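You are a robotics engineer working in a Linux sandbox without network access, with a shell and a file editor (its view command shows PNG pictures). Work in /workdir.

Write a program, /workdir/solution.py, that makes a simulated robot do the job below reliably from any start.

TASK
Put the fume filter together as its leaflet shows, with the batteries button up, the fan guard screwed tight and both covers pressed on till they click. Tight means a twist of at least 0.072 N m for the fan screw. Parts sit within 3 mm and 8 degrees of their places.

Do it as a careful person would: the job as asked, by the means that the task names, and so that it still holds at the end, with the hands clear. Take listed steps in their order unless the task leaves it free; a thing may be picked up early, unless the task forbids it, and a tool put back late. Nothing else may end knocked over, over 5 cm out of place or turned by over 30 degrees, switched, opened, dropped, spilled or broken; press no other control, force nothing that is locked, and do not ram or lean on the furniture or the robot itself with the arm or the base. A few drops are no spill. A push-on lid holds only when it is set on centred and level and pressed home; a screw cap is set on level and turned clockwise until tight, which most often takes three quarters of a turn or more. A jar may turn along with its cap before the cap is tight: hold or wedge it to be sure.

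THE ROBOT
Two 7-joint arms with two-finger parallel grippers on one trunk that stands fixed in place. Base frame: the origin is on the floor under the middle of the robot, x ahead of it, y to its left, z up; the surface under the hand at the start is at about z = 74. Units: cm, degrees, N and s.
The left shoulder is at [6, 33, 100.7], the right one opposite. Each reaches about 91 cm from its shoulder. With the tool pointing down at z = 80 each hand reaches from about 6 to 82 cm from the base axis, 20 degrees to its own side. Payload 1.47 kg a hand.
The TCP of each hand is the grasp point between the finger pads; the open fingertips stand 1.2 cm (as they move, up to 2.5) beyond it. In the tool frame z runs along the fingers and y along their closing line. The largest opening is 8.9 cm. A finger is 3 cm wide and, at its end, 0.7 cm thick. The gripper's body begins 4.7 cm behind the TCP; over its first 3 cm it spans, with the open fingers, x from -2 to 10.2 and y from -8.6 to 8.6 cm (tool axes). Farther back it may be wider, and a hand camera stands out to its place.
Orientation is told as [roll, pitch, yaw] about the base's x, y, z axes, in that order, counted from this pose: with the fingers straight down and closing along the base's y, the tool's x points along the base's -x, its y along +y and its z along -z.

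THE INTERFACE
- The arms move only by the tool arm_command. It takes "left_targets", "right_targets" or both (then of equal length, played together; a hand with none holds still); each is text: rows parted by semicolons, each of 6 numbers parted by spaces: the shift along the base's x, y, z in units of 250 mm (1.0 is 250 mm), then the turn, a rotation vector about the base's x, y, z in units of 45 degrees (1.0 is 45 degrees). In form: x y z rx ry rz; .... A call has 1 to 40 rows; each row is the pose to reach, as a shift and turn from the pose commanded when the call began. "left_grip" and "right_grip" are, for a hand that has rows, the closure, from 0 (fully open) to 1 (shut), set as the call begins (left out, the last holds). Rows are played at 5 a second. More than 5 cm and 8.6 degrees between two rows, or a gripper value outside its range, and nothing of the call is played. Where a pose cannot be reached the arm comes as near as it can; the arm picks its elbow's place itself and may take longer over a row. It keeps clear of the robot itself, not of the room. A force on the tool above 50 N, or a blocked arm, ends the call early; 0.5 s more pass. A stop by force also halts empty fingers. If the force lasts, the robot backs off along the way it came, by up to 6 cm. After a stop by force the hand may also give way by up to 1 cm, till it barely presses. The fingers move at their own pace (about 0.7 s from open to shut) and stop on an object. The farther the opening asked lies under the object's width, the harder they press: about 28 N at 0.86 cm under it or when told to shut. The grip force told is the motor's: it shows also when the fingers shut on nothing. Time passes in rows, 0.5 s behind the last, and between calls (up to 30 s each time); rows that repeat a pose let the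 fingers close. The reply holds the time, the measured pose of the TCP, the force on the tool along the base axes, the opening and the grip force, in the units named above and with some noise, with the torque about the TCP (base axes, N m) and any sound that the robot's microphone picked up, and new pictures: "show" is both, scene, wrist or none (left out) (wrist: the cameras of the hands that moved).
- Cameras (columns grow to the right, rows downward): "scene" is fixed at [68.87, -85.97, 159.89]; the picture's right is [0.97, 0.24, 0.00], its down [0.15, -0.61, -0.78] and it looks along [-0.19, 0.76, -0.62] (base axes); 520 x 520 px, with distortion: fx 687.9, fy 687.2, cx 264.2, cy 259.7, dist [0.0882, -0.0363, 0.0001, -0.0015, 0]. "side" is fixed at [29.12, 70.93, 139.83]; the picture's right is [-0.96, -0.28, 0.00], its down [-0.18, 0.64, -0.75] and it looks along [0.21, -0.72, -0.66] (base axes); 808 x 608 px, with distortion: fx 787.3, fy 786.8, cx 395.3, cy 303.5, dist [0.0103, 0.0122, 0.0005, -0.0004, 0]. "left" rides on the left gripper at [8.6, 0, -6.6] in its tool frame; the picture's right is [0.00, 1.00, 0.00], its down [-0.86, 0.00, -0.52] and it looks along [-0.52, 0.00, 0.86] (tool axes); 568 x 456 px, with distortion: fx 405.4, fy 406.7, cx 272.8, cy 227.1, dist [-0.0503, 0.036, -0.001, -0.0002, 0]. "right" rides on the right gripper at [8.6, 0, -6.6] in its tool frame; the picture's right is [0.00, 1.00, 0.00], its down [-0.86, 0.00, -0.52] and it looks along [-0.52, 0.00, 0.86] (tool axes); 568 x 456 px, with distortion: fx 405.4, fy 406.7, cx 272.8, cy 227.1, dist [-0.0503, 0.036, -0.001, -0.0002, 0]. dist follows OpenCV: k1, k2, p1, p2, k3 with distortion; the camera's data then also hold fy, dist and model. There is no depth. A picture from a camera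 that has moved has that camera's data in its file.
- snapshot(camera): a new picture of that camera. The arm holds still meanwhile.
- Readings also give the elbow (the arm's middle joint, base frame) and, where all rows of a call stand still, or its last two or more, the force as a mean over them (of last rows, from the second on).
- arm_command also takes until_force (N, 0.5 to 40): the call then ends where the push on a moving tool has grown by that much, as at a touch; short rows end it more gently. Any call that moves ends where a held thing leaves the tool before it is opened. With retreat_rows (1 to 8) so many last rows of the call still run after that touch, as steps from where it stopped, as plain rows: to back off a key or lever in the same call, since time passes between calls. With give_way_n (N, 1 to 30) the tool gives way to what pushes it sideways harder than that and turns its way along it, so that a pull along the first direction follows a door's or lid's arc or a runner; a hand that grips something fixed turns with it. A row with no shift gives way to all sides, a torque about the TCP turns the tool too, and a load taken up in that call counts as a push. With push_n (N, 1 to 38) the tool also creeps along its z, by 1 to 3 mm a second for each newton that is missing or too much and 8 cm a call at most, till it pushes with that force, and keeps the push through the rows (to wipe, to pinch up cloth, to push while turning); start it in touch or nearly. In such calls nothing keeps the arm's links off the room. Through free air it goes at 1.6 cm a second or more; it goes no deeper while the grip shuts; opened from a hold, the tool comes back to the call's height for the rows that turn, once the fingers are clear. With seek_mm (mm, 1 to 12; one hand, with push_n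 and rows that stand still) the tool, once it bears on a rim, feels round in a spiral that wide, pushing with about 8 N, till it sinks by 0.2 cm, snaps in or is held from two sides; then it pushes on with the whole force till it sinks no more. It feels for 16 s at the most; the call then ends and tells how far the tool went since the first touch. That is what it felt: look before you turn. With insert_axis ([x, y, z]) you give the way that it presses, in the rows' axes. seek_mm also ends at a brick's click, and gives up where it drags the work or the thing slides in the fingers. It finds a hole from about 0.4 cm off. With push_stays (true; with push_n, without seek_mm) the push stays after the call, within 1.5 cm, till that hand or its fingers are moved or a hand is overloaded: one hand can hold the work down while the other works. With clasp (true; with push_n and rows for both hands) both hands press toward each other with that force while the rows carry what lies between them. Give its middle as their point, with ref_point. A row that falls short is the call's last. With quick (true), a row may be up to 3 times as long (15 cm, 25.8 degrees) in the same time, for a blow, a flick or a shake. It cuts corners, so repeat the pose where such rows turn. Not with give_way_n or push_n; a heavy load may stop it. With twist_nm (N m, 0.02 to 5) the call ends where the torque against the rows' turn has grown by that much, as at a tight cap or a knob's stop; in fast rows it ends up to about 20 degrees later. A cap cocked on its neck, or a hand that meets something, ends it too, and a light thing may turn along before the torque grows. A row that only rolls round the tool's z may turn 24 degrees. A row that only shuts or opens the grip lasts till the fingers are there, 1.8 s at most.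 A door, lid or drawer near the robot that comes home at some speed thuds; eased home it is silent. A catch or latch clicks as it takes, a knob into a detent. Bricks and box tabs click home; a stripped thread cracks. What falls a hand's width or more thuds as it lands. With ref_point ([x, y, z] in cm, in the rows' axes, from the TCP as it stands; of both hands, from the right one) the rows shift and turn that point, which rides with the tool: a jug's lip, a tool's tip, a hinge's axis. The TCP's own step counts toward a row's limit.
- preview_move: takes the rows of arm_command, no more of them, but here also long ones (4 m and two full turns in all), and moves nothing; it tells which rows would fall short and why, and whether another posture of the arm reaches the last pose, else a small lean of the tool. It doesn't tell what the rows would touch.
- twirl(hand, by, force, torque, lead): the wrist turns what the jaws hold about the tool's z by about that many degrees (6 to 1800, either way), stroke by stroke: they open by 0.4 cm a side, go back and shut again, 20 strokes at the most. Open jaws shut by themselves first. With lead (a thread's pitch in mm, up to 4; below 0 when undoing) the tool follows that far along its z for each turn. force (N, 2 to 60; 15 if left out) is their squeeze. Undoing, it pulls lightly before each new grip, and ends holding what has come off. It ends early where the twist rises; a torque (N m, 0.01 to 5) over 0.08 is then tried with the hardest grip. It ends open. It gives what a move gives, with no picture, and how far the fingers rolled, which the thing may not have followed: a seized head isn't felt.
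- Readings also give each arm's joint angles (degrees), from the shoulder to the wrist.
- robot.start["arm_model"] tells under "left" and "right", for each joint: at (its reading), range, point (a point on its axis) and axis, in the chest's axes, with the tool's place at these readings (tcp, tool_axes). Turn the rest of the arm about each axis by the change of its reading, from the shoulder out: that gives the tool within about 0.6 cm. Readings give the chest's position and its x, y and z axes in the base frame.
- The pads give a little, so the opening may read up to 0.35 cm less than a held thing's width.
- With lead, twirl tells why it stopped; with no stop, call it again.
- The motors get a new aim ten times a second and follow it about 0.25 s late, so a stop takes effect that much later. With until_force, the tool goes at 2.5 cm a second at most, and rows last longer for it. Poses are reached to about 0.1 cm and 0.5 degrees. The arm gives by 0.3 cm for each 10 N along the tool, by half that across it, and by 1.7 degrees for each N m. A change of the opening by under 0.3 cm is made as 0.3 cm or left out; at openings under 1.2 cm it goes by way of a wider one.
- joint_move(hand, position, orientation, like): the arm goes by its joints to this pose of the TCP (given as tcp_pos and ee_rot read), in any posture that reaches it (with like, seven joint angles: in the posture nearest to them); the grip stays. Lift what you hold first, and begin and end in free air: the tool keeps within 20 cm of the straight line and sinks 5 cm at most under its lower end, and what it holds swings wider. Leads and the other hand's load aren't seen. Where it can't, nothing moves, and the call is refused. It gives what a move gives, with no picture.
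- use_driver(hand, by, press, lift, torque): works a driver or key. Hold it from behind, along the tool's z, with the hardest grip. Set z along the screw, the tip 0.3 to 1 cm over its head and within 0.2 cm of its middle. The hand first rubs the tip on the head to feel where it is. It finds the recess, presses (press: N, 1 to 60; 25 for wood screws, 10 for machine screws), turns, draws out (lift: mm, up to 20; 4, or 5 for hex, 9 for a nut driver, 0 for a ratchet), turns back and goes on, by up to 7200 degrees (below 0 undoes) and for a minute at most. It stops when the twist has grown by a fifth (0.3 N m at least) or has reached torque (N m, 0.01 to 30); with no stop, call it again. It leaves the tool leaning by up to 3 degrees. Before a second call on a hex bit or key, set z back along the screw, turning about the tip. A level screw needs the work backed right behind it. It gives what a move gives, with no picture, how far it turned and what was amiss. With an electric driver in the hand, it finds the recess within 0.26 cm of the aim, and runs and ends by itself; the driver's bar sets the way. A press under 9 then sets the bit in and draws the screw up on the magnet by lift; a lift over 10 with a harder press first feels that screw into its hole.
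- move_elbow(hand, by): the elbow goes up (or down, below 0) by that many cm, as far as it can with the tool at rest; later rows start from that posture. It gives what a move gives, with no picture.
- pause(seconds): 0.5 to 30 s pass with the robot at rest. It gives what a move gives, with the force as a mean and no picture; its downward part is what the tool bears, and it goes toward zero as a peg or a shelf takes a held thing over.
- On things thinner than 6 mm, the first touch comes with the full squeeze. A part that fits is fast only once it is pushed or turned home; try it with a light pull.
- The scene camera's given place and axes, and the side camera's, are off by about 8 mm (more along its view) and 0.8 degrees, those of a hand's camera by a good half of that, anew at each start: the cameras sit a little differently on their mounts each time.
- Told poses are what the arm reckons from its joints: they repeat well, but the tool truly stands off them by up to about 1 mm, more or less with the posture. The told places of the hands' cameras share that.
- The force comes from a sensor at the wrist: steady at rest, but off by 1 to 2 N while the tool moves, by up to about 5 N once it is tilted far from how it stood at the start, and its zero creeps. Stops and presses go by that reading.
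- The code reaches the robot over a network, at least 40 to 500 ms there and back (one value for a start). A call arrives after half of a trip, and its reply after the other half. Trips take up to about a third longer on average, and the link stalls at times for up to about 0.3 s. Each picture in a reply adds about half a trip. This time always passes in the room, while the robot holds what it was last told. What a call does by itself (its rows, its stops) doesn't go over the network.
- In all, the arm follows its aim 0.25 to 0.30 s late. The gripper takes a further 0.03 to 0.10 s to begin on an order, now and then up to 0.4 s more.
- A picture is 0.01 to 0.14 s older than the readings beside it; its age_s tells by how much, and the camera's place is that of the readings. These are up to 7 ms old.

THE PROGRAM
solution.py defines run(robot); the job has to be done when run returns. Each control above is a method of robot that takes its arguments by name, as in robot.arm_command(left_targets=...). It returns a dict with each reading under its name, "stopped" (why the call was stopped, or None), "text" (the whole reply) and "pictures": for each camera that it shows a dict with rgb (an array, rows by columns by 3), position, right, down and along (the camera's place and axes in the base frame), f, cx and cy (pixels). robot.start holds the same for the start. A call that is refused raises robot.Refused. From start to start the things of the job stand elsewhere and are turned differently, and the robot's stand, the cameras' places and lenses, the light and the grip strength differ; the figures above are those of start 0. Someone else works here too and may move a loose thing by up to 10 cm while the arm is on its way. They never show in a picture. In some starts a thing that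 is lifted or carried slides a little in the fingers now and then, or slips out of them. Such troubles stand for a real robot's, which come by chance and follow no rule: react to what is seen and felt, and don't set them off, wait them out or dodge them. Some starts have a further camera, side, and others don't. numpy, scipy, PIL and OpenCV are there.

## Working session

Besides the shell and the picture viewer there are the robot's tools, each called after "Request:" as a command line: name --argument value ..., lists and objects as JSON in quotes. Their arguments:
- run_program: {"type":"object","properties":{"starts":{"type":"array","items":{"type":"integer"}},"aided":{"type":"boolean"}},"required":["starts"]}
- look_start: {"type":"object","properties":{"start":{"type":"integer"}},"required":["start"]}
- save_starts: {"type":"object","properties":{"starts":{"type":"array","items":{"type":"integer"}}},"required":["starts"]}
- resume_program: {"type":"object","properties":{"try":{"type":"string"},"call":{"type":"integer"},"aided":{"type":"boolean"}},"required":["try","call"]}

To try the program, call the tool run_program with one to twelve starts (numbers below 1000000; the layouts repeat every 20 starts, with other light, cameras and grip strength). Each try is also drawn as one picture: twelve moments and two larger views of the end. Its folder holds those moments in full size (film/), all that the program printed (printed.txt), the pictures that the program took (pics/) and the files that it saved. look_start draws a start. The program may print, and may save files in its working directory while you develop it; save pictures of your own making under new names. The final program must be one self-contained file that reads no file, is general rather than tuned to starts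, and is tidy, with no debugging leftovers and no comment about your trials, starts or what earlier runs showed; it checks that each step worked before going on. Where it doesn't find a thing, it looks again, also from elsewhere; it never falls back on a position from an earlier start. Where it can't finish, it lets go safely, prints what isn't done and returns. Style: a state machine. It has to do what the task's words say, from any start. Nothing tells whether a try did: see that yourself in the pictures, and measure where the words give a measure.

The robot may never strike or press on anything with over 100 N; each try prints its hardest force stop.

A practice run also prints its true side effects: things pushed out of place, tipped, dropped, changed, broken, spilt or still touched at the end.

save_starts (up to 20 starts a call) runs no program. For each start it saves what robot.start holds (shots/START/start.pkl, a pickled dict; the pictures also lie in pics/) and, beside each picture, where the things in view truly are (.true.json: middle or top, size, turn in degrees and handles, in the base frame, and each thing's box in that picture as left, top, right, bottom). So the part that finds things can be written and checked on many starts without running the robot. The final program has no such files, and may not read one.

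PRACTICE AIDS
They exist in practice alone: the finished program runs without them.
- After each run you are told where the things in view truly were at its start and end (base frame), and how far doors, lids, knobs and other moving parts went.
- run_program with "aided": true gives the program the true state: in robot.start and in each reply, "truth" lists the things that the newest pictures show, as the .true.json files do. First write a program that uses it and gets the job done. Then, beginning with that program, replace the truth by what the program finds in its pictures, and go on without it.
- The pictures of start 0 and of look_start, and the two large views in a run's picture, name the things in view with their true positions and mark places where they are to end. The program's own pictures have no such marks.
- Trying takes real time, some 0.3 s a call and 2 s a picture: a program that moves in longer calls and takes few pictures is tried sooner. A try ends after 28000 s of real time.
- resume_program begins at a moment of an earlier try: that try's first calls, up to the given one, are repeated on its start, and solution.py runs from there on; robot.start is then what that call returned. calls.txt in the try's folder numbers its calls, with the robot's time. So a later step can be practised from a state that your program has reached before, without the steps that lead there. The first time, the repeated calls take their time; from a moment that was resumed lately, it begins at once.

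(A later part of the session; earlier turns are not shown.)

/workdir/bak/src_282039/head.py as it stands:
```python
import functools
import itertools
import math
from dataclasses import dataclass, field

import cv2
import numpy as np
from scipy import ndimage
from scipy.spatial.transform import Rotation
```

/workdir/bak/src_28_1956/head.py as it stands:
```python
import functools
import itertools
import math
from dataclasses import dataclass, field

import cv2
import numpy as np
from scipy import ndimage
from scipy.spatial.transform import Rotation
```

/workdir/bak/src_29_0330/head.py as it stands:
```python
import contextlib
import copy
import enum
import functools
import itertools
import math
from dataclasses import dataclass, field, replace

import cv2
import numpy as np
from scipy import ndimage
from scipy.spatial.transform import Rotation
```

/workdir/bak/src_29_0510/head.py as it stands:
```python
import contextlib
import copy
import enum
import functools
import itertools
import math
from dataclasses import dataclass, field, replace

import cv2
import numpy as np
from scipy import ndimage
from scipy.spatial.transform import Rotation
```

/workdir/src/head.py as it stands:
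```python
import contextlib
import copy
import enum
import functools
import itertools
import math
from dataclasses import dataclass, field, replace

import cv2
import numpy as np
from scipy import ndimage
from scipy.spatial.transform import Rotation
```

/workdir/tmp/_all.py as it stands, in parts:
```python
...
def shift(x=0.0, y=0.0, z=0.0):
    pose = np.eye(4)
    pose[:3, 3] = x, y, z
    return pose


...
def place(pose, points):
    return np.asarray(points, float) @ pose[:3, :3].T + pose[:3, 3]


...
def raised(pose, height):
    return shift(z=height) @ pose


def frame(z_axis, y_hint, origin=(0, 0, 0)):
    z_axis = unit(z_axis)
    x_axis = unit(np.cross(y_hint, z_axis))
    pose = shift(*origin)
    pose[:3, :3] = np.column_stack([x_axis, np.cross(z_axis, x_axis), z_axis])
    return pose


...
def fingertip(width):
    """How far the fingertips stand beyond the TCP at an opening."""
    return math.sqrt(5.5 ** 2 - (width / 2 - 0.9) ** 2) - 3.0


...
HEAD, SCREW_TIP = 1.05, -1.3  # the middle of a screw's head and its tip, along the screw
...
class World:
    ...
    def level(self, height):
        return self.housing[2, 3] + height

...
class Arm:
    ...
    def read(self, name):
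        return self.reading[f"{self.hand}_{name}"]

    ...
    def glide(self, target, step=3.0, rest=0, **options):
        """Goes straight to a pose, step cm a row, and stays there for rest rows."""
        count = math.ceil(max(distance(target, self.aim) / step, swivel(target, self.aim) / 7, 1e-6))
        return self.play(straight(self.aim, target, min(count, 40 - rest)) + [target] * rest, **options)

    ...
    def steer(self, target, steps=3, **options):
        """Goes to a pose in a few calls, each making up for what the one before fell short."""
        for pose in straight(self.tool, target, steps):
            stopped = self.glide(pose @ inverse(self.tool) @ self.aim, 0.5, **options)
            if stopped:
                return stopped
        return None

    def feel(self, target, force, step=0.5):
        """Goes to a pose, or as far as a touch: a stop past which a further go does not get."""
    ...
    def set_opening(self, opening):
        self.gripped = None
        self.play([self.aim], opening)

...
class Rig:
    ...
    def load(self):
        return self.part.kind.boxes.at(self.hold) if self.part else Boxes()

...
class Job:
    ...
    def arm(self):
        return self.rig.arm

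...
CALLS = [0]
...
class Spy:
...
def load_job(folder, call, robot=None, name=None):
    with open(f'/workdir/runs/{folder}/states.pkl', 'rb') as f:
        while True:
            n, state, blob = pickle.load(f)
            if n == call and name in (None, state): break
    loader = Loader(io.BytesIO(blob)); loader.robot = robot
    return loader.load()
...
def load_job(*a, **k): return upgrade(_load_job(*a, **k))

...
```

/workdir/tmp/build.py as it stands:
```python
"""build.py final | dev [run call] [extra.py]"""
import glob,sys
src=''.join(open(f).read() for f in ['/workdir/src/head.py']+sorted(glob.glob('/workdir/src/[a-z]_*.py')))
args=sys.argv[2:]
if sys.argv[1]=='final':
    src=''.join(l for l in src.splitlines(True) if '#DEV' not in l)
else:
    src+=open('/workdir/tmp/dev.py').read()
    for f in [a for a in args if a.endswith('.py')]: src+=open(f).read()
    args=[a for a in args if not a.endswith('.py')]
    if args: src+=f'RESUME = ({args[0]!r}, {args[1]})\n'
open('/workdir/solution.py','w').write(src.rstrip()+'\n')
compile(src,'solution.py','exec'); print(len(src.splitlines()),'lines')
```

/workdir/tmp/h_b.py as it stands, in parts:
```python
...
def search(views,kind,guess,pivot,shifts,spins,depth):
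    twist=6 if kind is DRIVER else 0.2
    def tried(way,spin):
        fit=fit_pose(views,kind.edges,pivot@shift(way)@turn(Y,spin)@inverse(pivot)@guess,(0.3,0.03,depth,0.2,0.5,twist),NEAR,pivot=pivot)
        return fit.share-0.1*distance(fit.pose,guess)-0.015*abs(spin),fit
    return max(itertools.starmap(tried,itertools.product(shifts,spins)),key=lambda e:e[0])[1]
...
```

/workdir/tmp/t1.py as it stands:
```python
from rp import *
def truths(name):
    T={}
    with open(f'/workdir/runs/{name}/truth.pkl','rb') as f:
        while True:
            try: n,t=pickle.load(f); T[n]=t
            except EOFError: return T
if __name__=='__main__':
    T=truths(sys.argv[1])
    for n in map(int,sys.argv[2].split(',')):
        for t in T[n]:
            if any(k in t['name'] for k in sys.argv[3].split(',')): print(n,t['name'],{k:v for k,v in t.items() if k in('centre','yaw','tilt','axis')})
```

```bash
cd /workdir/tmp; ./lg 035_start29 360 381; python3 ov.py 120 2 035_start29:428,430,458,634,640,676:raw | tail -1; sed -n 1,40p ov.py
```

```text
 #360 r joint_mov n=1 p=[53.91 -24.6 83.71] r=[-0.1 -0.1 -77.9] f=[-0.2 -0.2 -0.1] w=7.39
 #361 look right
sight [ 0.02 -0.05 -0.03 0.01 0. 0.01] 0.93
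 #362 r n=7 {uf: 4} p=[53.9 -24.66 77.73] r=[0.0 -0.1 -77.9] f=[0.1 -0.4 -0.5] w=7.39
 #363 look right
sight [ 0.03 -0.01 -0.01 -0.01 0. 0.07] 0.87
 #364 r n=2 {uf: 4} p=[53.95 -24.67 77.19] r=[-0.1 -0.1 -77.3] f=[-0.1 0.1 -0.3] w=7.39
at take [-0. 0.01 0.02 0.09 -0.11 -0.36]
 #365 r n=1 {'grip': 0.471} p=[53.95 -24.66 77.18] r=[-0.1 -0.1 -77.4] f=[0.0 0.0 -0.5] w=5.57
 #366 r n=2 p=[53.92 -24.7 80.2] r=[-0.1 -0.1 -77.4] f=[-0.2 0.4 -0.9] w=5.57
== FIT @366 fan guard setbacks=0 cpu=140 wall=961
 #367 r n=15 p=[51.4 2.13 85.73] r=[0.4 -0.2 -0.3] f=[0.0 -0.3 -0.7] w=5.57
 #368 look right
 #369 r n=3 {uf: 5} p=[51.44 2.09 83.26] r=[0.3 -0.1 -0.3] f=[-0.1 -0.1 -0.4] w=5.57
 #370 look right
hold fan guard [-0.11 -0. 0.04 -0.06 -0.08 0.02] 0.77 0.77 632
housing [ 0.01 -0.04 -0. 0. -0. -0.29] 0.57 225
 #371 r n=1 {uf: 4} p=[51.37 2.11 82.96] r=[-0.2 0.0 0.2] f=[-0.2 -0.3 -0.9] w=5.57
 #372 r n=1 {uf: 4} p=[51.3 2.07 82.83] r=[0.3 -0.1 -0.3] f=[-0.1 -0.4 -1.0] w=5.57
 #373 r n=1 {uf: 4} p=[51.25 2.12 82.53] r=[-0.2 0.0 -0.3] f=[0.2 -0.1 -0.7] w=5.57
aimed [-0. 0.02 0.81 -0.16 0.08 -0.01]
 #374 r n=10 {uf: 3} p=[51.28 2.13 82.19] r=[-0.1 0.0 -0.3] f=[0.0 -0.3 0.5] w=5.57 row 10: TOUCH
 #375 r n=4 {uf: 3} p=[51.28 2.11 82.16] r=[-0.2 -0.5 -0.8] f=[-0.5 -0.2 0.7] w=5.57 row 4: TOUCH
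lowered [ 0.04 0.01 0.44 -0.17 -0.42 -0.51]
 #376 look right
 #377 r n=1 {'push_n': 8 'seek_mm': 2.5} p=[51.25 2.09 81.62] r=[-0.6 -0.1 0.4] f=[-0.6 -0.1 -0.8] w=5.57 row 1: the force on the tool passed its limit at 50 N (the readings are from after t
sought [ 0. -0.02 -0.1 -0.56 -0.03 0.69] the hardest at 50 N
stopped in row 1: the force on the tool passed its limit at 50 N (the readings are from after the stop); the commanded pose is now the measured one
 #378 r n=1 {uf: 3} p=[51.26 2.05 81.45] r=[-0.5 -0.1 0.3] f=[0.1 -0.3 -0.5] w=5.57 
lowered [ 0.01 -0.06 -0.27 -0.46 -0.03 0.59]
 #379 r n=1 {'grip': 0.283} p=[51.26 2.05 81.47] r=[-0.5 -0.2 0.3] f=[0.1 -0.2 -0.4] w=6.36 
 #380 r n=3 p=[51.29 2.09 86.46] r=[-0.4 -0.2 0.3] f=[0.3 -0.5 -0.4] w=6.36 
== CHECK @380 fan guard setbacks=0 cpu=143 wall=1022
 #381 look right
housing [ 0.04 -0.01 -0. -0. 0. 0.37] 0.61 482
seated? [-0.05 0.11 -0.04 0.26 0.21 0.36] 0.74
== PLAN @381 screw setbacks=0 cpu=144 wall=1023
plan screw left SET_DOWN tilt 84 w 0.9 1.8 cost 3.4 [ 15.4 -5.05 -3.24 -112.61 14.88 124.99] [ -0. -12. -3.24 0. 84. 0. ]
== TAKE @381 screw setbacks=0 cpu=147 wall=1026
"""ov.py run calls(a-b or a,b) [labels] [radius] [scale]: overlay crops"""
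import sys,pickle,glob,cv2,numpy as np
def items(run):
    with open(f'/workdir/runs/{run}/shown.pkl','rb') as f:
        while True:
            try: yield pickle.load(f)
            except EOFError: return
def pics(run):
    import re,os
    looks=[int(m.group(1)) for l in open(f'/workdir/runs/{run}/log.txt') for m in [re.match(r'  #(\d+) look',l)] if m]
    files=sorted((f for f in glob.glob(f'/workdir/runs/{run}/pics/*.png') if not os.path.basename(f).startswith('000_')),key=lambda f:int(os.path.basename(f).split('_')[0]))
    return dict(zip(looks,files[-len(looks):]))
def tile(im,pts,c,r,S,text):
    c=np.round(c if c is not None else (284,260)).astype(int); c=np.clip(c,r,np.array(im.shape[1::-1])-r)
    a=cv2.resize(im[c[1]-r:c[1]+r,c[0]-r:c[0]+r],None,fx=S,fy=S,interpolation=cv2.INTER_CUBIC); a=(255*(a/255.)**.75).astype(np.uint8)
    for q in (pts-(c-r)+.5)*S-.5: cv2.circle(a,tuple((q*16).astype(int)),12,(0,0,255),-1,16,4)
    cv2.putText(a,text,(3,14),0,.45,(0,255,255),1,16); return a
def grid(T,out='/workdir/tmp/m.png',W=1300):
    n=max(1,min(len(T),W//T[0].shape[1])); T=T+[np.zeros_like(T[0])]*(-len(T)%n)
    cv2.imwrite(out,np.vstack([np.hstack(T[i:i+n]) for i in range(0,len(T),n)]))
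if __name__=='__main__':
    T=[]; r=int(sys.argv[1]); S=float(sys.argv[2])
    for spec in sys.argv[3:]:
        run,calls,*lab=spec.split(':'); P=pics(run)
        want=set()
        for c in calls.split(','): a,*b=map(int,c.split('-')); want|=set(range(a,(b or [a])[0]+1))
        seen=set()
        for n,label,pts,c,*_ in items(run):
            if n in want and (not lab or label in lab[0].split(',')): T.append(tile(cv2.imread(P[n]),pts,c,r,S,f'{run[9:]} {n} {label}')); seen.add(n)
        if not lab or 'raw' in lab[0]: T+=[tile(cv2.imread(P[n]),np.zeros((0,2)),None,r,S,f'{run[9:]} {n}') for n in sorted(want) if n in P and n not in seen]
    grid(T)
```

View /workdir/tmp/m.png

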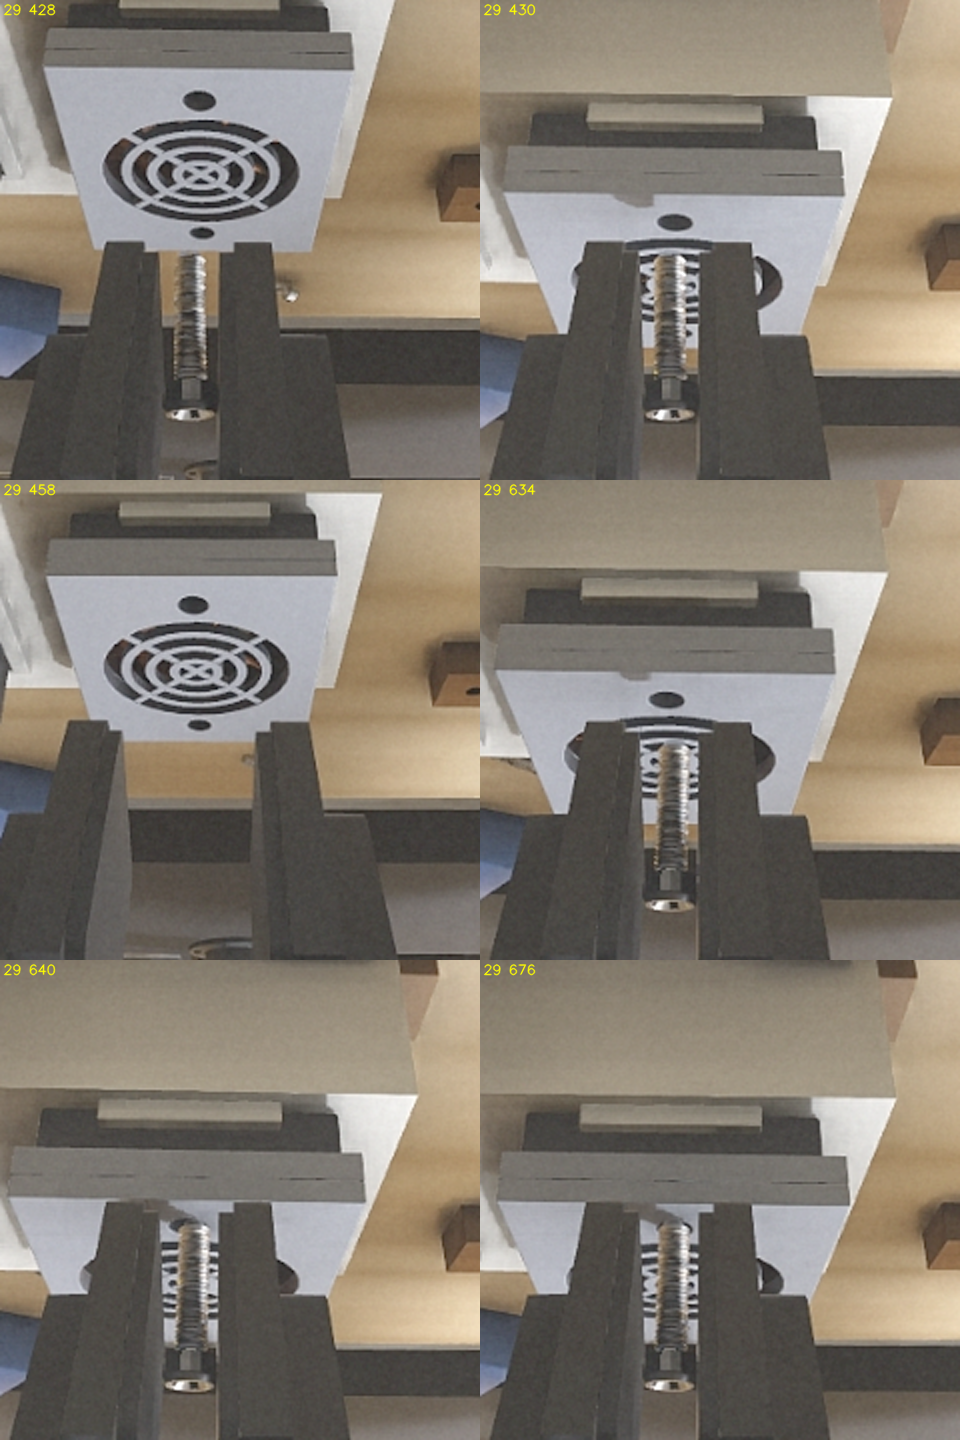

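```bash
cd /workdir/tmp; f=$(ls -d ../runs/032_start30); n=$(grep -m1 "passed its limit" $f/log.txt | sed 's/ *#\([0-9]*\).*/\1/'); ./lg 032_start30 $((n-5)) $((n+1)); cat > t2.py <<'EOF'
import re,glob
for f in sorted(glob.glob('/workdir/runs/0[23][0-9]_*/log.txt')):
    L=open(f).read().splitlines(); st=''
    for i,l in enumerate(L):
        if l.startswith('== '): st=l
        if 'passed its limit' in l and l.startswith('  #'): print('LIMIT',f[14:25],st[:34],l[2:70],re.search(r'w=\S+',l).group(0),re.search(r'at \d+ N',l).group(0))
        if st.startswith('== FIT') and ' screw ' in st and "'grip': 0.79" in l:
            low=[x for x in L[max(0,i-40):i] if x.startswith('lowered')][-2:]
            nxt=[x for x in L[i:i+12] if x.startswith(('hole','TROUBLE'))][:1]
            print(f[14:25],l.split()[0],re.search(r'r=\[[^]]*\]',l).group(0),re.search(r'w=\S+',l).group(0),[re.sub(' +',' ',x[9:27]) for x in low],nxt)
EOF
python3 t2.py
```

```text
 #307 r n=1 p=[61.15 -13.13 84.61] r=[-0.2 -28.0 179.0] f=[-0.2 -1.0 0.2] w=0.89
 #308 r n=1 p=[61.18 -13.3 84.29] r=[-0.2 -27.9 178.4] f=[0.3 -0.7 0.0] w=0.89
aimed [ 0.06 -0.04 0.94 0.11 -0.08 -0.17]
 #309 r n=9 {uf: 2} p=[61.15 -13.3 83.76] r=[-0.2 -28.0 178.5] f=[0.0 -0.9 0.1] w=0.89
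 #310 r n=2 {uf: 2} p=[61.17 -13.26 83.44] r=[-0.2 -28.0 178.5] f=[0.2 -0.6 -0.1] w=0.89
lowered [ 0.05 0. 0.09 0.12 0.02 -0.07]
 #311 r n=12 {uf: 1.5} p=[61.12 -13.27 82.8] r=[-0.2 -28.0 178.5] f=[0.5 -0.9 0.1] w=0.89
lowered [-0. -0.01 0.05 0.12 0.02 -0.07]
 #312 r n=1 {'grip': 0.798} p=[61.23 -13.33 82.94] r=[-0.3 -27.8 178.5] f=[0.2 -0.4 0.0] w=1.75 row 1: the force on the tool passed its limit at 50 N (the readings are from after the stop) 
 #313 r n=3 p=[61.22 -13.31 87.8] r=[-0.3 -27.9 178.6] f=[-0.3 -0.8 -0.3] w=1.15 
== CHECK @313 screw setbacks=0.5 cpu=45 wall=610
022_start9/ #344 r=[0.4, -19.6, 179.7] w=1.76 ['.79', '0.26'] ['TROUBLE the part is not in its seat']
022_start9/ #404 r=[3.9, -17.4, -0.9] w=1.76 ['.81', '0.29'] []
023_start24 #247 r=[-0.2, -27.4, 60.1] w=1.76 [' 0.03 0.08 -0.01 ', '-0.05 -0. -0.14 '] ['hole 1.12']
023_start24 #302 r=[0.3, -27.5, 0.0] w=1.76 ['-0.03 -0.02 -0.04 '] ['hole 1.25']
024_start21 #362 r=[-0.3, -27.9, 119.8] w=1.77 [' 0.04 -0.04 0.07 '] ['hole 0.97']
024_start21 #503 r=[0.1, -28.4, 0.4] w=1.8 [' 0.2 0.03 0.82 ', '-0.13 0. -0.04 '] ['hole 1.16']
024_start25 #344 r=[0.2, -28.1, 120.0] w=1.8 [' 0.01 -0.07 0.06 '] ['hole 1.18']
024_start25 #414 r=[0.0, -27.8, -0.1] w=1.8 [' 0.13 0.07 0.8 ', '-0.17 -0. 0.12 '] ['hole 1.61']
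024_start34 #390 r=[-0.3, -27.5, -15.0] w=1.82 [' 0.17 -0.04 0.83 ', '-0.06 0.02 0.07 '] ['hole 1.07']
024_start36 #369 r=[-0.2, -33.5, -180.0] w=1.8 [' 0.02 -0.04 0.05 '] ['hole 0.28']
024_start36 #473 r=[-0.2, -28.3, -0.3] w=1.8 ['-0.03 -0.07 0.16 '] ['hole 0.7']
024_start53 #341 r=[-0.6, -28.1, -149.9] w=1.81 [' 0.03 -0. 0.09 '] ['hole 0.76']
024_start53 #386 r=[0.6, -38.7, -1.0] w=1.81 ['0.04 0.02 0.84 0.0', '-0.15 -0.02 0.03 '] ['hole 0.97']
031_start23 #290 r=[0.3, -27.3, 164.6] w=1.76 [' 0.09 -0.03 0.11 ', ' 0.07 -0.07 0.02 '] ['hole 1.43']
031_start23 #364 r=[0.0, -28.2, -0.4] w=1.76 ['-0.18 -0.04 0.12 ', '-0.16 -0.07 0.06 '] ['hole 1.33']
031_start27 #281 r=[0.4, -28.0, 178.3] w=1.76 [' 0.07 -0.03 0.05 ', ' 0.02 -0.06 0.01 '] ['hole 1.41']
031_start27 #342 r=[0.1, -28.2, 0.2] w=1.79 ['-0.1 0.08 0.04 ', '-0.07 0.1 -0.07 '] ['hole 1.45']
032_start29 #352 r=[0.6, -28.5, 179.7] w=1.79 ['-0.03 -0.14 0.15 ', ' 0.02 -0.17 0.1 '] ['hole 0.8']
032_start29 #411 r=[-0.3, -28.0, 0.4] w=1.79 [' 0.06 0.01 0.15 ', ' 0.08 -0.03 0.04 '] ['hole 1.51']
LIMIT 032_start30 == FIT @301 screw setbacks=0.5 cpu #312 t=490.9 r arm_comma n=1 {'grip': 0.798} p=[61.23, -13.33, 82.94 w=1.75 at 50 N
032_start30 #312 r=[-0.3, -27.8, 178.5] w=1.75 [' 0.05 0. 0.09 ', '-0. -0.01 0.05 '] ['TROUBLE the part is not seen in its seat']
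032_start31 #314 r=[0.3, -28.4, 59.7] w=1.76 ['-0. 0.01 0.09 ', ' 0.04 0.01 0.46 '] ['hole 1.31']
032_start31 #386 r=[0.2, -33.1, 1.4] w=1.79 ['-0.11 -0.01 0.09 ', '-0.14 -0.01 0.05 '] ['hole 1.1']
032_start32 #310 r=[0.2, -28.2, 179.6] w=1.8 [' 0.08 -0. 0.13 ', ' 0.07 -0.03 -0.01 '] ['hole 1.18']
032_start32 #369 r=[0.3, -27.4, -0.1] w=1.8 [' 0.02 0. 0.02 ', ' 0.02 -0. 0.08 '] ['hole 1.25']
032_start37 #472 r=[-0.1, -28.0, -179.8] w=1.8 [' 0.14 0.06 0.15 ', ' 0.13 0.09 0.01 '] ['hole 1.42']
032_start37 #543 r=[-0.6, -28.2, 0.3] w=1.8 ['-0.18 0.03 0.12 ', '-0.14 -0.02 0.01 '] ['hole 1.29']
LIMIT 035_start29 == FIT @366 fan guard setbacks=0 c #377 t=757.8 r arm_comma n=1 {'push_n': 8, 'seek_mm': 2.5} p=[51.25, w=5.57 at 50 N
035_start29 #456 r=[0.0, -27.8, 179.3] w=1.79 [' 0.18 -0.01 0.1 ', ' 0.3 0.09 -0.04 '] ['hole 0.28']
LIMIT 035_start29 == FIT @630 screw setbacks=3.5 cpu #685 t=1244.8 l arm_comma n=1 {'grip': 0.798} p=[57.22, 0.53, 83.26] w=3.61 at 58 N
035_start29 #685 r=[3.1, -26.1, 179.6] w=3.61 [' 0.08 -0.04 -0.01 ', ' 0.21 -0.08 0.2 '] ['TROUBLE the part is not seen in its seat']
035_start32 #299 r=[-0.4, -28.3, 179.5] w=1.8 [' 0.01 0.04 0.01 ', ' 0.13 -0.04 0.07 '] ['hole 1.36']
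035_start32 #358 r=[0.2, -27.7, 0.1] w=1.8 ['0.06 0.06 0.03 0.2', '0.03 0.05 0.06 0.2'] ['hole 1.32']
035_start37 #357 r=[0.1, -28.1, 179.6] w=1.8 [' 0.05 0.03 0.09 ', ' 0.09 0.01 -0.05 '] ['hole 1.49']
035_start37 #511 r=[-0.3, -33.0, -0.2] w=1.8 [' 0.11 -0.04 0.06 ', ' 0.07 -0.03 0.37 '] ['hole 1.05']
035_start38 #349 r=[-0.5, -28.1, 120.9] w=1.8 ['-0. 0. 0.15 ', '-0. -0.06 0.63 '] ['hole 1.27']
035_start38 #434 r=[0.0, -33.2, 0.8] w=1.75 ['-0.05 -0.07 0.05 ', ' 0.02 -0.03 0.14 '] ['hole 1.42']
```

```bash
cd /workdir; cat > tmp/xr.py <<'EOF'
import sys
body=sys.argv[1]
open('/workdir/solution.py','w').write('''
import time
def run(robot):
    def go(rows="0 0 0 0 0 0", grip=None, **o):
        if grip is not None: o["left_grip"]=1-grip/8.89
        r=robot.arm_command(left_targets=rows, **o)
        print(r["left_tcp_pos"], r["left_grip_width"], r["left_force"], (r["stopped"] or "")[:70], r.get("heard") or "")
    def z(d): return "0 0 %f 0 0 0" % (d/25)
'''+''.join('    '+l+'\n' for l in body.split(';;'))+'''    go(z(2)+";"+z(4))
    print([(t["name"][4:], t["centre"], t.get("yaw"), t.get("tilt")) for t in robot.snapshot(camera="left")["truth"] if "fan " in t["name"]])
''')
EOF
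python3 tmp/xr.py 'go(grip=1.8)'; sed -n '682,687p' runs/035_start29/calls.txt | cut -c1-160
```

```text
682 1239.5 s arm_command
683 1242.6 s arm_command
684 1243.9 s arm_command
685 1244.8 s arm_command
686 1246.1 s arm_command
687 1246.2 s snapshot
```

Request:
resume_program --try "035_start29" --call 684 --aided true

```text
start 29: the program ran to its end; ended at 1246 s after 3 calls; force stops 2, the hardest at 58 N; side effects: none; picture: runs/036_start29/film.png
truly, at the start (base frame, cm): green battery middle [41.9, 9.8, 77.5], turned -111.0 degrees; green battery middle [61.6, 27.0, 77.5], turned 136.0 degrees; yellow dust filter middle [45.5, 34.0, 77.5], turned -90.0 degrees; carbon cartridge middle [43.9, 27.1, 77.5], turned 38.0 degrees; carbon cartridge middle [33.8, 28.6, 77.5], turned 153.0 degrees; filter fan middle [32.2, -7.2, 75.6], turned 0.0 degrees; fan guard middle [54.0, -24.7, 75.3], turned -168.0 degrees; fan screw middle [46.5, -7.9, 75.2], turned -39.0 degrees; fan screw middle [34.3, -0.6, 75.2], turned 130.0 degrees; green battery cover middle [32.3, 36.2, 76.1], turned 55.0 degrees; blue cartridge cover middle [31.2, 12.7, 76.1], turned 150.0 degrees; stubby screwdriver middle [42.0, -18.7, 79.7], turned 95.0 degrees; fume filter housing middle [51.5, 7.5, 76.9], turned -90.0 degrees; fume filter parts board middle [46.0, 7.5, 75.9], turned -90.0 degrees; folded teal t-shirt middle [47.6, 59.1, 76.9], turned -89.0 degrees; folded teal t-shirt middle [49.3, 59.6, 74.9], turned -91.0 degrees
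truly, at the end (base frame, cm): green battery middle [45.5, 22.6, 77.9], turned -79.0 degrees; green battery middle [43.1, 22.5, 77.9], turned -125.0 degrees; yellow dust filter middle [44.3, 19.6, 77.9], turned -89.0 degrees; carbon cartridge middle [44.4, 17.7, 77.9], turned 91.0 degrees; carbon cartridge middle [44.4, 15.5, 77.9], turned 91.0 degrees; filter fan middle [31.0, 11.8, 76.5], turned -123.0 degrees; fan guard middle [31.1, 11.8, 75.9], turned -123.0 degrees; fan screw middle [34.0, 12.3, 75.3], turned -13.0 degrees; fan screw middle [47.1, 13.5, 78.8], turned 56.0 degrees; green battery cover middle [28.0, 40.7, 76.1], turned 49.0 degrees; blue cartridge cover middle [26.4, 17.6, 76.1], turned 148.0 degrees; fume filter leaflet middle [76.4, 2.4, 87.3], turned -89.0 degrees; fume filter housing middle [44.4, 15.1, 76.9], turned -89.0 degrees; stubby screwdriver middle [35.4, -11.1, 79.7], turned 58.0 degrees; fume filter parts board middle [39.0, 14.9, 75.9], turned -89.0 degrees
[57.21, 0.53, 83.28] 3.61 [0.2, -0.5, 0.1] stopped in row 1 (left hand): the force on the tool passed its limit a 
[57.09, 0.69, 87.02] 3.61 [0.3, 0.8, -0.3]  
[('guard', [31.1, 11.8, 75.9], -123.0, 171), ('screw', [34.0, 12.3, 75.3], -13.0, 89), ('screw', [47.1, 13.5, 78.8], 56.0, 83)]
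```

```bash
cd /workdir; ls runs/036_start29 runs/036_start29/film; python3 tmp/xr.py 'robot.pause(seconds=1.0);;go(grip=1.8)'
```

```text
runs/036_start29:
calls.txt
film
film.png
pics
printed.txt
solution.py

runs/036_start29/film:
00_0s.png
01_42s.png
02_72s.png
03_112s.png
04_200s.png
05_281s.png
06_419s.png
07_522s.png
08_716s.png
09_990s.png
10_1099s.png
11_1246s.png
```

Request:
resume_program --try "035_start29" --call 684 --aided true

```text
start 29: the program ran to its end; ended at 1248 s after 4 calls; force stops 0; side effects: none; picture: runs/037_start29/film.png
truly, at the start (base frame, cm): green battery middle [41.9, 9.8, 77.5], turned -111.0 degrees; green battery middle [61.6, 27.0, 77.5], turned 136.0 degrees; yellow dust filter middle [45.5, 34.0, 77.5], turned -90.0 degrees; carbon cartridge middle [43.9, 27.1, 77.5], turned 38.0 degrees; carbon cartridge middle [33.8, 28.6, 77.5], turned 153.0 degrees; filter fan middle [32.2, -7.2, 75.6], turned 0.0 degrees; fan guard middle [54.0, -24.7, 75.3], turned -168.0 degrees; fan screw middle [46.5, -7.9, 75.2], turned -39.0 degrees; fan screw middle [34.3, -0.6, 75.2], turned 130.0 degrees; green battery cover middle [32.3, 36.2, 76.1], turned 55.0 degrees; blue cartridge cover middle [31.2, 12.7, 76.1], turned 150.0 degrees; stubby screwdriver middle [42.0, -18.7, 79.7], turned 95.0 degrees; fume filter housing middle [51.5, 7.5, 76.9], turned -90.0 degrees; fume filter parts board middle [46.0, 7.5, 75.9], turned -90.0 degrees; folded teal t-shirt middle [47.6, 59.1, 76.9], turned -89.0 degrees; folded teal t-shirt middle [49.3, 59.6, 74.9], turned -91.0 degrees
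truly, at the end (base frame, cm): green battery middle [52.6, 14.9, 77.9], turned -103.0 degrees; green battery middle [50.2, 14.9, 77.9], turned -119.0 degrees; yellow dust filter middle [51.4, 11.9, 77.9], turned -90.0 degrees; carbon cartridge middle [51.4, 10.0, 77.9], turned 90.0 degrees; carbon cartridge middle [51.4, 7.8, 77.9], turned 90.0 degrees; filter fan middle [51.5, 2.0, 79.2], turned -90.0 degrees; fan guard middle [51.5, 1.9, 79.8], turned -90.0 degrees; fan screw middle [39.3, 7.7, 75.2], turned -54.0 degrees; fan screw middle [54.1, 2.0, 79.7], turned 92.0 degrees; green battery cover middle [32.3, 36.3, 76.1], turned 55.0 degrees; blue cartridge cover middle [31.2, 12.8, 76.1], turned 150.0 degrees; fume filter housing middle [51.4, 7.5, 76.9], turned -90.0 degrees; fume filter parts board middle [46.0, 7.6, 75.9], turned -90.0 degrees; fume filter leaflet middle [76.4, 2.4, 87.3], turned -89.0 degrees; stubby screwdriver middle [41.9, -18.6, 79.7], turned 95.0 degrees
[56.39, 1.89, 82.47] 1.79 [0.1, 1.0, 0.2]  
[56.36, 1.9, 86.51] 1.79 [0.6, 0.7, -0.1]  
[('guard', [51.5, 1.9, 79.8], -90.0, 0), ('screw', [39.3, 7.7, 75.2], -54.0, 83), ('screw', [54.1, 2.0, 79.7], 92.0, 0)]
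```

```bash
cd /workdir; cat > solution.py <<'EOF'
import numpy as np
def run(robot):
    def go(rows="0 0 0 0 0 0", grip=None, **o):
        if grip is not None: o["left_grip"]=1-grip/8.89
        r=robot.arm_command(left_targets=rows, **o)
        if "limit" in (r["stopped"] or ""): raise SystemExit(print("LIMIT", k, grip, r["left_tcp_pos"], r["left_grip_width"]))
        return r
    def z(*ds): return ";".join("0 0 %f 0 0 0" % (d/25) for d in ds)
    k=-1; robot.pause(seconds=1.0); go(grip=1.8); zs=[]
    try:
        for k in range(70):
            go(z(0.25), grip=0.9)
            r=go(z(*-0.05*np.arange(1,9)), until_force=1.5+0.5*(k%3)); zs.append(r["left_tcp_pos"][2])
            go(grip=1.8)
    except SystemExit: pass
    print(k, zs[::6])
    k=99; go(z(2,4))
    print([(t["name"][4:], t["centre"], t.get("yaw"), t.get("tilt")) for t in robot.snapshot(camera="left")["truth"] if "fan " in t["name"]])
EOF
```

```text
(no output)
```

Request:
resume_program --try "035_start29" --call 684 --aided true

```text
start 29: the program ran to its end; ended at 1558 s after 214 calls; force stops 0; side effects: none; picture: runs/038_start29/film.png
truly, at the start (base frame, cm): green battery middle [41.9, 9.8, 77.5], turned -111.0 degrees; green battery middle [61.6, 27.0, 77.5], turned 136.0 degrees; yellow dust filter middle [45.5, 34.0, 77.5], turned -90.0 degrees; carbon cartridge middle [43.9, 27.1, 77.5], turned 38.0 degrees; carbon cartridge middle [33.8, 28.6, 77.5], turned 153.0 degrees; filter fan middle [32.2, -7.2, 75.6], turned 0.0 degrees; fan guard middle [54.0, -24.7, 75.3], turned -168.0 degrees; fan screw middle [46.5, -7.9, 75.2], turned -39.0 degrees; fan screw middle [34.3, -0.6, 75.2], turned 130.0 degrees; green battery cover middle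 [32.3, 36.2, 76.1], turned 55.0 degrees; blue cartridge cover middle [31.2, 12.7, 76.1], turned 150.0 degrees; stubby screwdriver middle [42.0, -18.7, 79.7], turned 95.0 degrees; fume filter housing middle [51.5, 7.5, 76.9], turned -90.0 degrees; fume filter parts board middle [46.0, 7.5, 75.9], turned -90.0 degrees; folded teal t-shirt middle [47.6, 59.1, 76.9], turned -89.0 degrees; folded teal t-shirt middle [49.3, 59.6, 74.9], turned -91.0 degrees
truly, at the end (base frame, cm): green battery middle [52.6, 14.9, 77.9], turned -103.0 degrees; green battery middle [50.2, 14.9, 77.9], turned -119.0 degrees; yellow dust filter middle [51.4, 11.9, 77.9], turned -90.0 degrees; carbon cartridge middle [51.4, 10.0, 77.9], turned 90.0 degrees; carbon cartridge middle [51.4, 7.8, 77.9], turned 90.0 degrees; filter fan middle [51.4, 2.0, 79.2], turned -90.0 degrees; fan guard middle [51.3, 1.9, 79.8], turned -90.0 degrees; fan screw middle [39.3, 7.7, 75.2], turned -54.0 degrees; fan screw middle [54.1, 2.0, 79.7], turned 90.0 degrees; green battery cover middle [32.3, 36.2, 76.1], turned 55.0 degrees; blue cartridge cover middle [31.2, 12.7, 76.1], turned 150.0 degrees; fume filter housing middle [51.4, 7.5, 76.9], turned -90.0 degrees; fume filter parts board middle [46.0, 7.5, 75.9], turned -90.0 degrees; fume filter leaflet middle [76.4, 2.4, 87.3], turned -89.0 degrees; stubby screwdriver middle [41.9, -18.6, 79.7], turned 95.0 degrees
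69 [82.58, 82.48, 82.52, 82.54, 82.53, 82.57, 82.51, 82.49, 82.34, 82.4, 82.53, 82.33]
[('guard', [51.3, 1.9, 79.8], -90.0, 0), ('screw', [39.3, 7.7, 75.2], -54.0, 83), ('screw', [54.1, 2.0, 79.7], 90.0, 0)]
```

```bash
cd /workdir/tmp; cat > t3.py <<'EOF'
from t1 import *
for name,ns in (('035_start32',(299,358)),('035_start37',(357,511)),('035_start38',(349,434))):
    T=truths(name)
    for n in ns:
        a=max(k for k in T if k<n); b=min(k for k in T if k>n)
        for k in (a,b): print(name,k,[(t['centre'],t['yaw'],t['tilt']) for t in T[k] if t['name']=='fan screw' and t['centre'][2]>78])
EOF
python3 t3.py; ./lg 032_start30 312 330 n; python3 - <<'EOF'
import json,glob
t=json.load(open(glob.glob('/workdir/shots/9/pics/*scene.true.json')[0]))
print([x for x in t['things'] if 'screw' in x['name']][:1], t.keys())
EOF
```

```text
035_start32 290 [([54.2, -7.9, 82.5], -4.0, 1)]
035_start32 301 [([54.2, -8.0, 79.7], 13.0, 0)]
035_start32 350 [([54.2, -8.0, 79.7], 13.0, 0), ([48.6, -8.0, 82.6], 165.0, 3)]
035_start32 360 [([54.2, -8.0, 79.7], 13.0, 0), ([48.8, -8.0, 79.7], 140.0, 0)]
035_start37 344 [([54.2, -3.1, 82.5], -15.0, 1)]
035_start37 359 [([54.2, -3.1, 79.7], -28.0, 0)]
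035_start37 501 [([48.5, -3.2, 82.3], -104.0, 3), ([54.2, -3.2, 79.7], -28.0, 0)]
035_start37 513 [([48.8, -3.2, 79.7], -51.0, 0), ([54.2, -3.2, 79.7], -28.0, 0)]
035_start38 340 [([64.2, -3.0, 82.4], -78.0, 2)]
035_start38 351 [([64.1, -3.0, 79.7], -42.0, 0)]
035_start38 425 [([64.1, -3.0, 79.7], -42.0, 0), ([58.5, -2.9, 82.4], -167.0, 2)]
035_start38 436 [([64.1, -3.0, 79.7], -42.0, 0), ([58.7, -3.0, 79.7], 176.0, 0)]
== CHECK @313 screw setbacks=0.5 cpu=45 wall=610
housing [-0.03 -0.23 0. -0. 0. 1.14] 0.42 682
guard [ 0.73 0.34 -0.02 -0.05 0.03 -0.78] 0.17 331
TROUBLE the part is not seen in its seat
== RECOVER @314 screw setbacks=1.5 cpu=46 wall=612
== LOCATE @315 screw setbacks=1.5 cpu=46 wall=613
housing [-0.02 -0.2 -0. -0. 0. 1.02] 0.44 3009
guard [-0.42 0.31 0.03 0.05 -0. 0.45] 0.17 344
guard [ 0.37 0.12 -0. 0.01 0.05 0.22] 0.22 324
guard [-0.3 0.14 -0. 0. -0.01 0.01] 0.17 342
guard [0.48 1.32 0.01 0.01 0. 0.84] 0.24 340
[{'name': 'fan screw', 'centre': [46.5, -7.9, 75.2], 'size': [0.9, 0.9, 2.6], 'yaw': -39.0, 'tilt': 83, 'foot_top_z': [74.5, 75.9], 'box': [317, 325, 321, 339]}] dict_keys(['time_s', 'things'])
```

```bash
cd /workdir/tmp; cat > x_drop.py <<'EOF'
def run(robot):
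    robot = Spy(robot); job = load_job('035_start29', 630, robot); CALLS[0] = 684
    rig = job.rig; arm = rig.arm; arm.reading = robot.start; arm.commanded = arm.told; arm.gripped = None
    head = place(rig.held, HEAD * Z) - (0.08, 0, 0)
    def truth(): return [(t["centre"], t["yaw"], t["tilt"]) for t in robot.snapshot(camera="left")["truth"] if "fan " in t["name"] and t["centre"][0] > 45 and t["name"] != "fan guard"]
    robot.pause(seconds=1.0); arm.set_opening(1.8); arm.glide(raised(arm.aim, 3))
    tool = frame(-Z, arm.tool[:3, 1] * (1, 1, 0), (head[0], head[1], job.world.level(1.92) + fingertip(0.9)))
    arm.glide(raised(tool, 3)); arm.steer(raised(tool, 1), 2); arm.feel(tool, 2, 0.2)
    print(truth()); rng = np.random.default_rng(0)
    for k in range(40):
        arm.set_opening(0); w = arm.width; h = rng.uniform(0.3, 0.6)
        s = arm.glide(shift(*rng.uniform(-0.06, 0.06, 2), h) @ arm.aim, 0.1, until_force=8)
        if k < 2 or s: print(k, w, round(h, 2), (s or "")[-50:], arm.read("force"), truth())
        if s: break
        arm.set_opening(1.8)
        if arm.reading["stopped"]: print("LIMIT", k, h); break
        arm.steer(tool, 1)
    print(k, truth())
EOF
python3 build.py dev x_drop.py
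```

```text
2615 lines
```

Request:
resume_program --try "035_start29" --call 684 --aided true

```text
start 29: the program ran to its end; ended at 1305 s after 51 calls; force stops 0; side effects: fume guard is still touched; fume screw1 is still touched; picture: runs/039_start29/film.png
truly, at the start (base frame, cm): green battery middle [41.9, 9.8, 77.5], turned -111.0 degrees; green battery middle [61.6, 27.0, 77.5], turned 136.0 degrees; yellow dust filter middle [45.5, 34.0, 77.5], turned -90.0 degrees; carbon cartridge middle [43.9, 27.1, 77.5], turned 38.0 degrees; carbon cartridge middle [33.8, 28.6, 77.5], turned 153.0 degrees; filter fan middle [32.2, -7.2, 75.6], turned 0.0 degrees; fan guard middle [54.0, -24.7, 75.3], turned -168.0 degrees; fan screw middle [46.5, -7.9, 75.2], turned -39.0 degrees; fan screw middle [34.3, -0.6, 75.2], turned 130.0 degrees; green battery cover middle [32.3, 36.2, 76.1], turned 55.0 degrees; blue cartridge cover middle [31.2, 12.7, 76.1], turned 150.0 degrees; stubby screwdriver middle [42.0, -18.7, 79.7], turned 95.0 degrees; fume filter housing middle [51.5, 7.5, 76.9], turned -90.0 degrees; fume filter parts board middle [46.0, 7.5, 75.9], turned -90.0 degrees; folded teal t-shirt middle [47.6, 59.1, 76.9], turned -89.0 degrees; folded teal t-shirt middle [49.3, 59.6, 74.9], turned -91.0 degrees
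truly, at the end (base frame, cm): green battery middle [52.6, 15.0, 77.9], turned -102.0 degrees; green battery middle [50.1, 15.0, 77.9], turned -123.0 degrees; yellow dust filter middle [51.3, 12.0, 77.9], turned -90.0 degrees; carbon cartridge middle [51.4, 10.1, 77.9], turned 90.0 degrees; carbon cartridge middle [51.3, 7.9, 77.9], turned 90.0 degrees; filter fan middle [51.3, 2.1, 79.2], turned -89.0 degrees; fan guard middle [52.3, 1.8, 80.3], turned -92.0 degrees; fan screw middle [39.3, 7.7, 75.2], turned -54.0 degrees; fan screw middle [55.0, 1.7, 80.3], turned 41.0 degrees; green battery cover middle [32.2, 36.2, 76.1], turned 55.0 degrees; blue cartridge cover middle [31.1, 12.7, 76.1], turned 150.0 degrees; fume filter housing middle [51.3, 7.6, 76.9], turned -90.0 degrees; fume filter parts board middle [45.9, 7.5, 75.9], turned -90.0 degrees; fume filter leaflet middle [76.4, 2.4, 87.3], turned -89.0 degrees; stubby screwdriver middle [42.0, -18.6, 79.7], turned 117.0 degrees
[([54.1, 2.0, 79.7], 92.0, 0)]
0 0.92 0.49  [0.2, 0.4, 0.8] [([54.1, 1.8, 80.2], 91.0, 0)]
1 0.87 0.3  [0.2, 0.9, 0.9] [([54.1, 1.9, 79.9], 80.0, 0)]
9 0.95 0.59 es on the row's line, as far along as the tool got [-0.6, 0.7, 2.6] [([55.0, 1.7, 80.3], 41.0, 18)]
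9 [([55.0, 1.7, 80.3], 41.0, 18)]
```

```bash
cd /workdir/tmp; ./lg 039_start29 718 740
```

```text
 #718 l n=1 {'grip': 0.798} p=[54.4 1.83 83.24] r=[0.0 -0.1 179.9] f=[-0.9 -0.1 4.9] w=1.85 
 #719 l n=2 p=[54.41 1.86 83.23] r=[0.0 0.1 -179.6] f=[-1.0 1.1 10.7] w=1.88 
 #720 l n=1 {'grip': 1.0} p=[54.49 1.8 83.21] r=[0.1 0.6 -179.6] f=[0.2 -0.2 12.6] w=0.84 
 #721 l n=4 {uf: 8} p=[54.43 1.8 83.21] r=[0.0 0.2 -179.6] f=[1.0 0.4 5.0] w=0.87 
 #722 l n=1 {'grip': 0.798} p=[54.3 1.77 83.22] r=[-0.1 0.0 -179.6] f=[0.0 0.6 6.1] w=1.79 
 #723 l n=2 p=[54.39 1.87 83.04] r=[-0.1 0.0 -179.6] f=[-1.5 1.0 10.7] w=1.85 
 #724 l n=1 {'grip': 1.0} p=[54.5 1.64 83.25] r=[0.6 0.2 -179.9] f=[0.3 -1.7 11.4] w=0.87 
 #725 l n=4 {uf: 8} p=[54.51 1.63 83.29] r=[0.7 0.2 -179.9] f=[2.0 -3.6 6.8] w=0.87 
 #726 l n=1 {'grip': 0.798} p=[54.53 1.64 83.49] r=[0.7 0.1 180.0] f=[-0.5 0.9 4.7] w=1.76 
 #727 l n=2 p=[54.52 1.93 83.36] r=[-0.1 0.6 -179.7] f=[2.0 0.0 16.1] w=1.93 
 #728 l n=1 {'grip': 1.0} p=[54.4 1.69 83.38] r=[0.0 0.9 -179.4] f=[1.2 -3.4 18.9] w=0.87 
 #729 l n=5 {uf: 8} p=[54.39 1.73 83.39] r=[0.1 0.7 -179.7] f=[3.4 -5.3 11.0] w=0.87 
 #730 l n=1 {'grip': 0.798} p=[54.35 1.73 83.37] r=[0.1 0.4 -179.9] f=[0.2 0.3 0.8] w=1.76 
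 #731 l n=2 p=[54.39 2.16 83.11] r=[-0.4 0.1 -179.5] f=[0.8 -0.4 13.4] w=1.4 
 #732 l n=1 {'grip': 1.0} p=[54.41 2.01 83.18] r=[-0.4 0.2 -179.1] f=[0.5 -0.8 16.9] w=0.95 
 #733 l n=6 {uf: 8} p=[54.4 2.03 83.26] r=[-0.5 0.1 -179.0] f=[-0.6 0.7 2.6] w=0.95 row 1: TOUCH 
 #734 look left
 #735 look left
```

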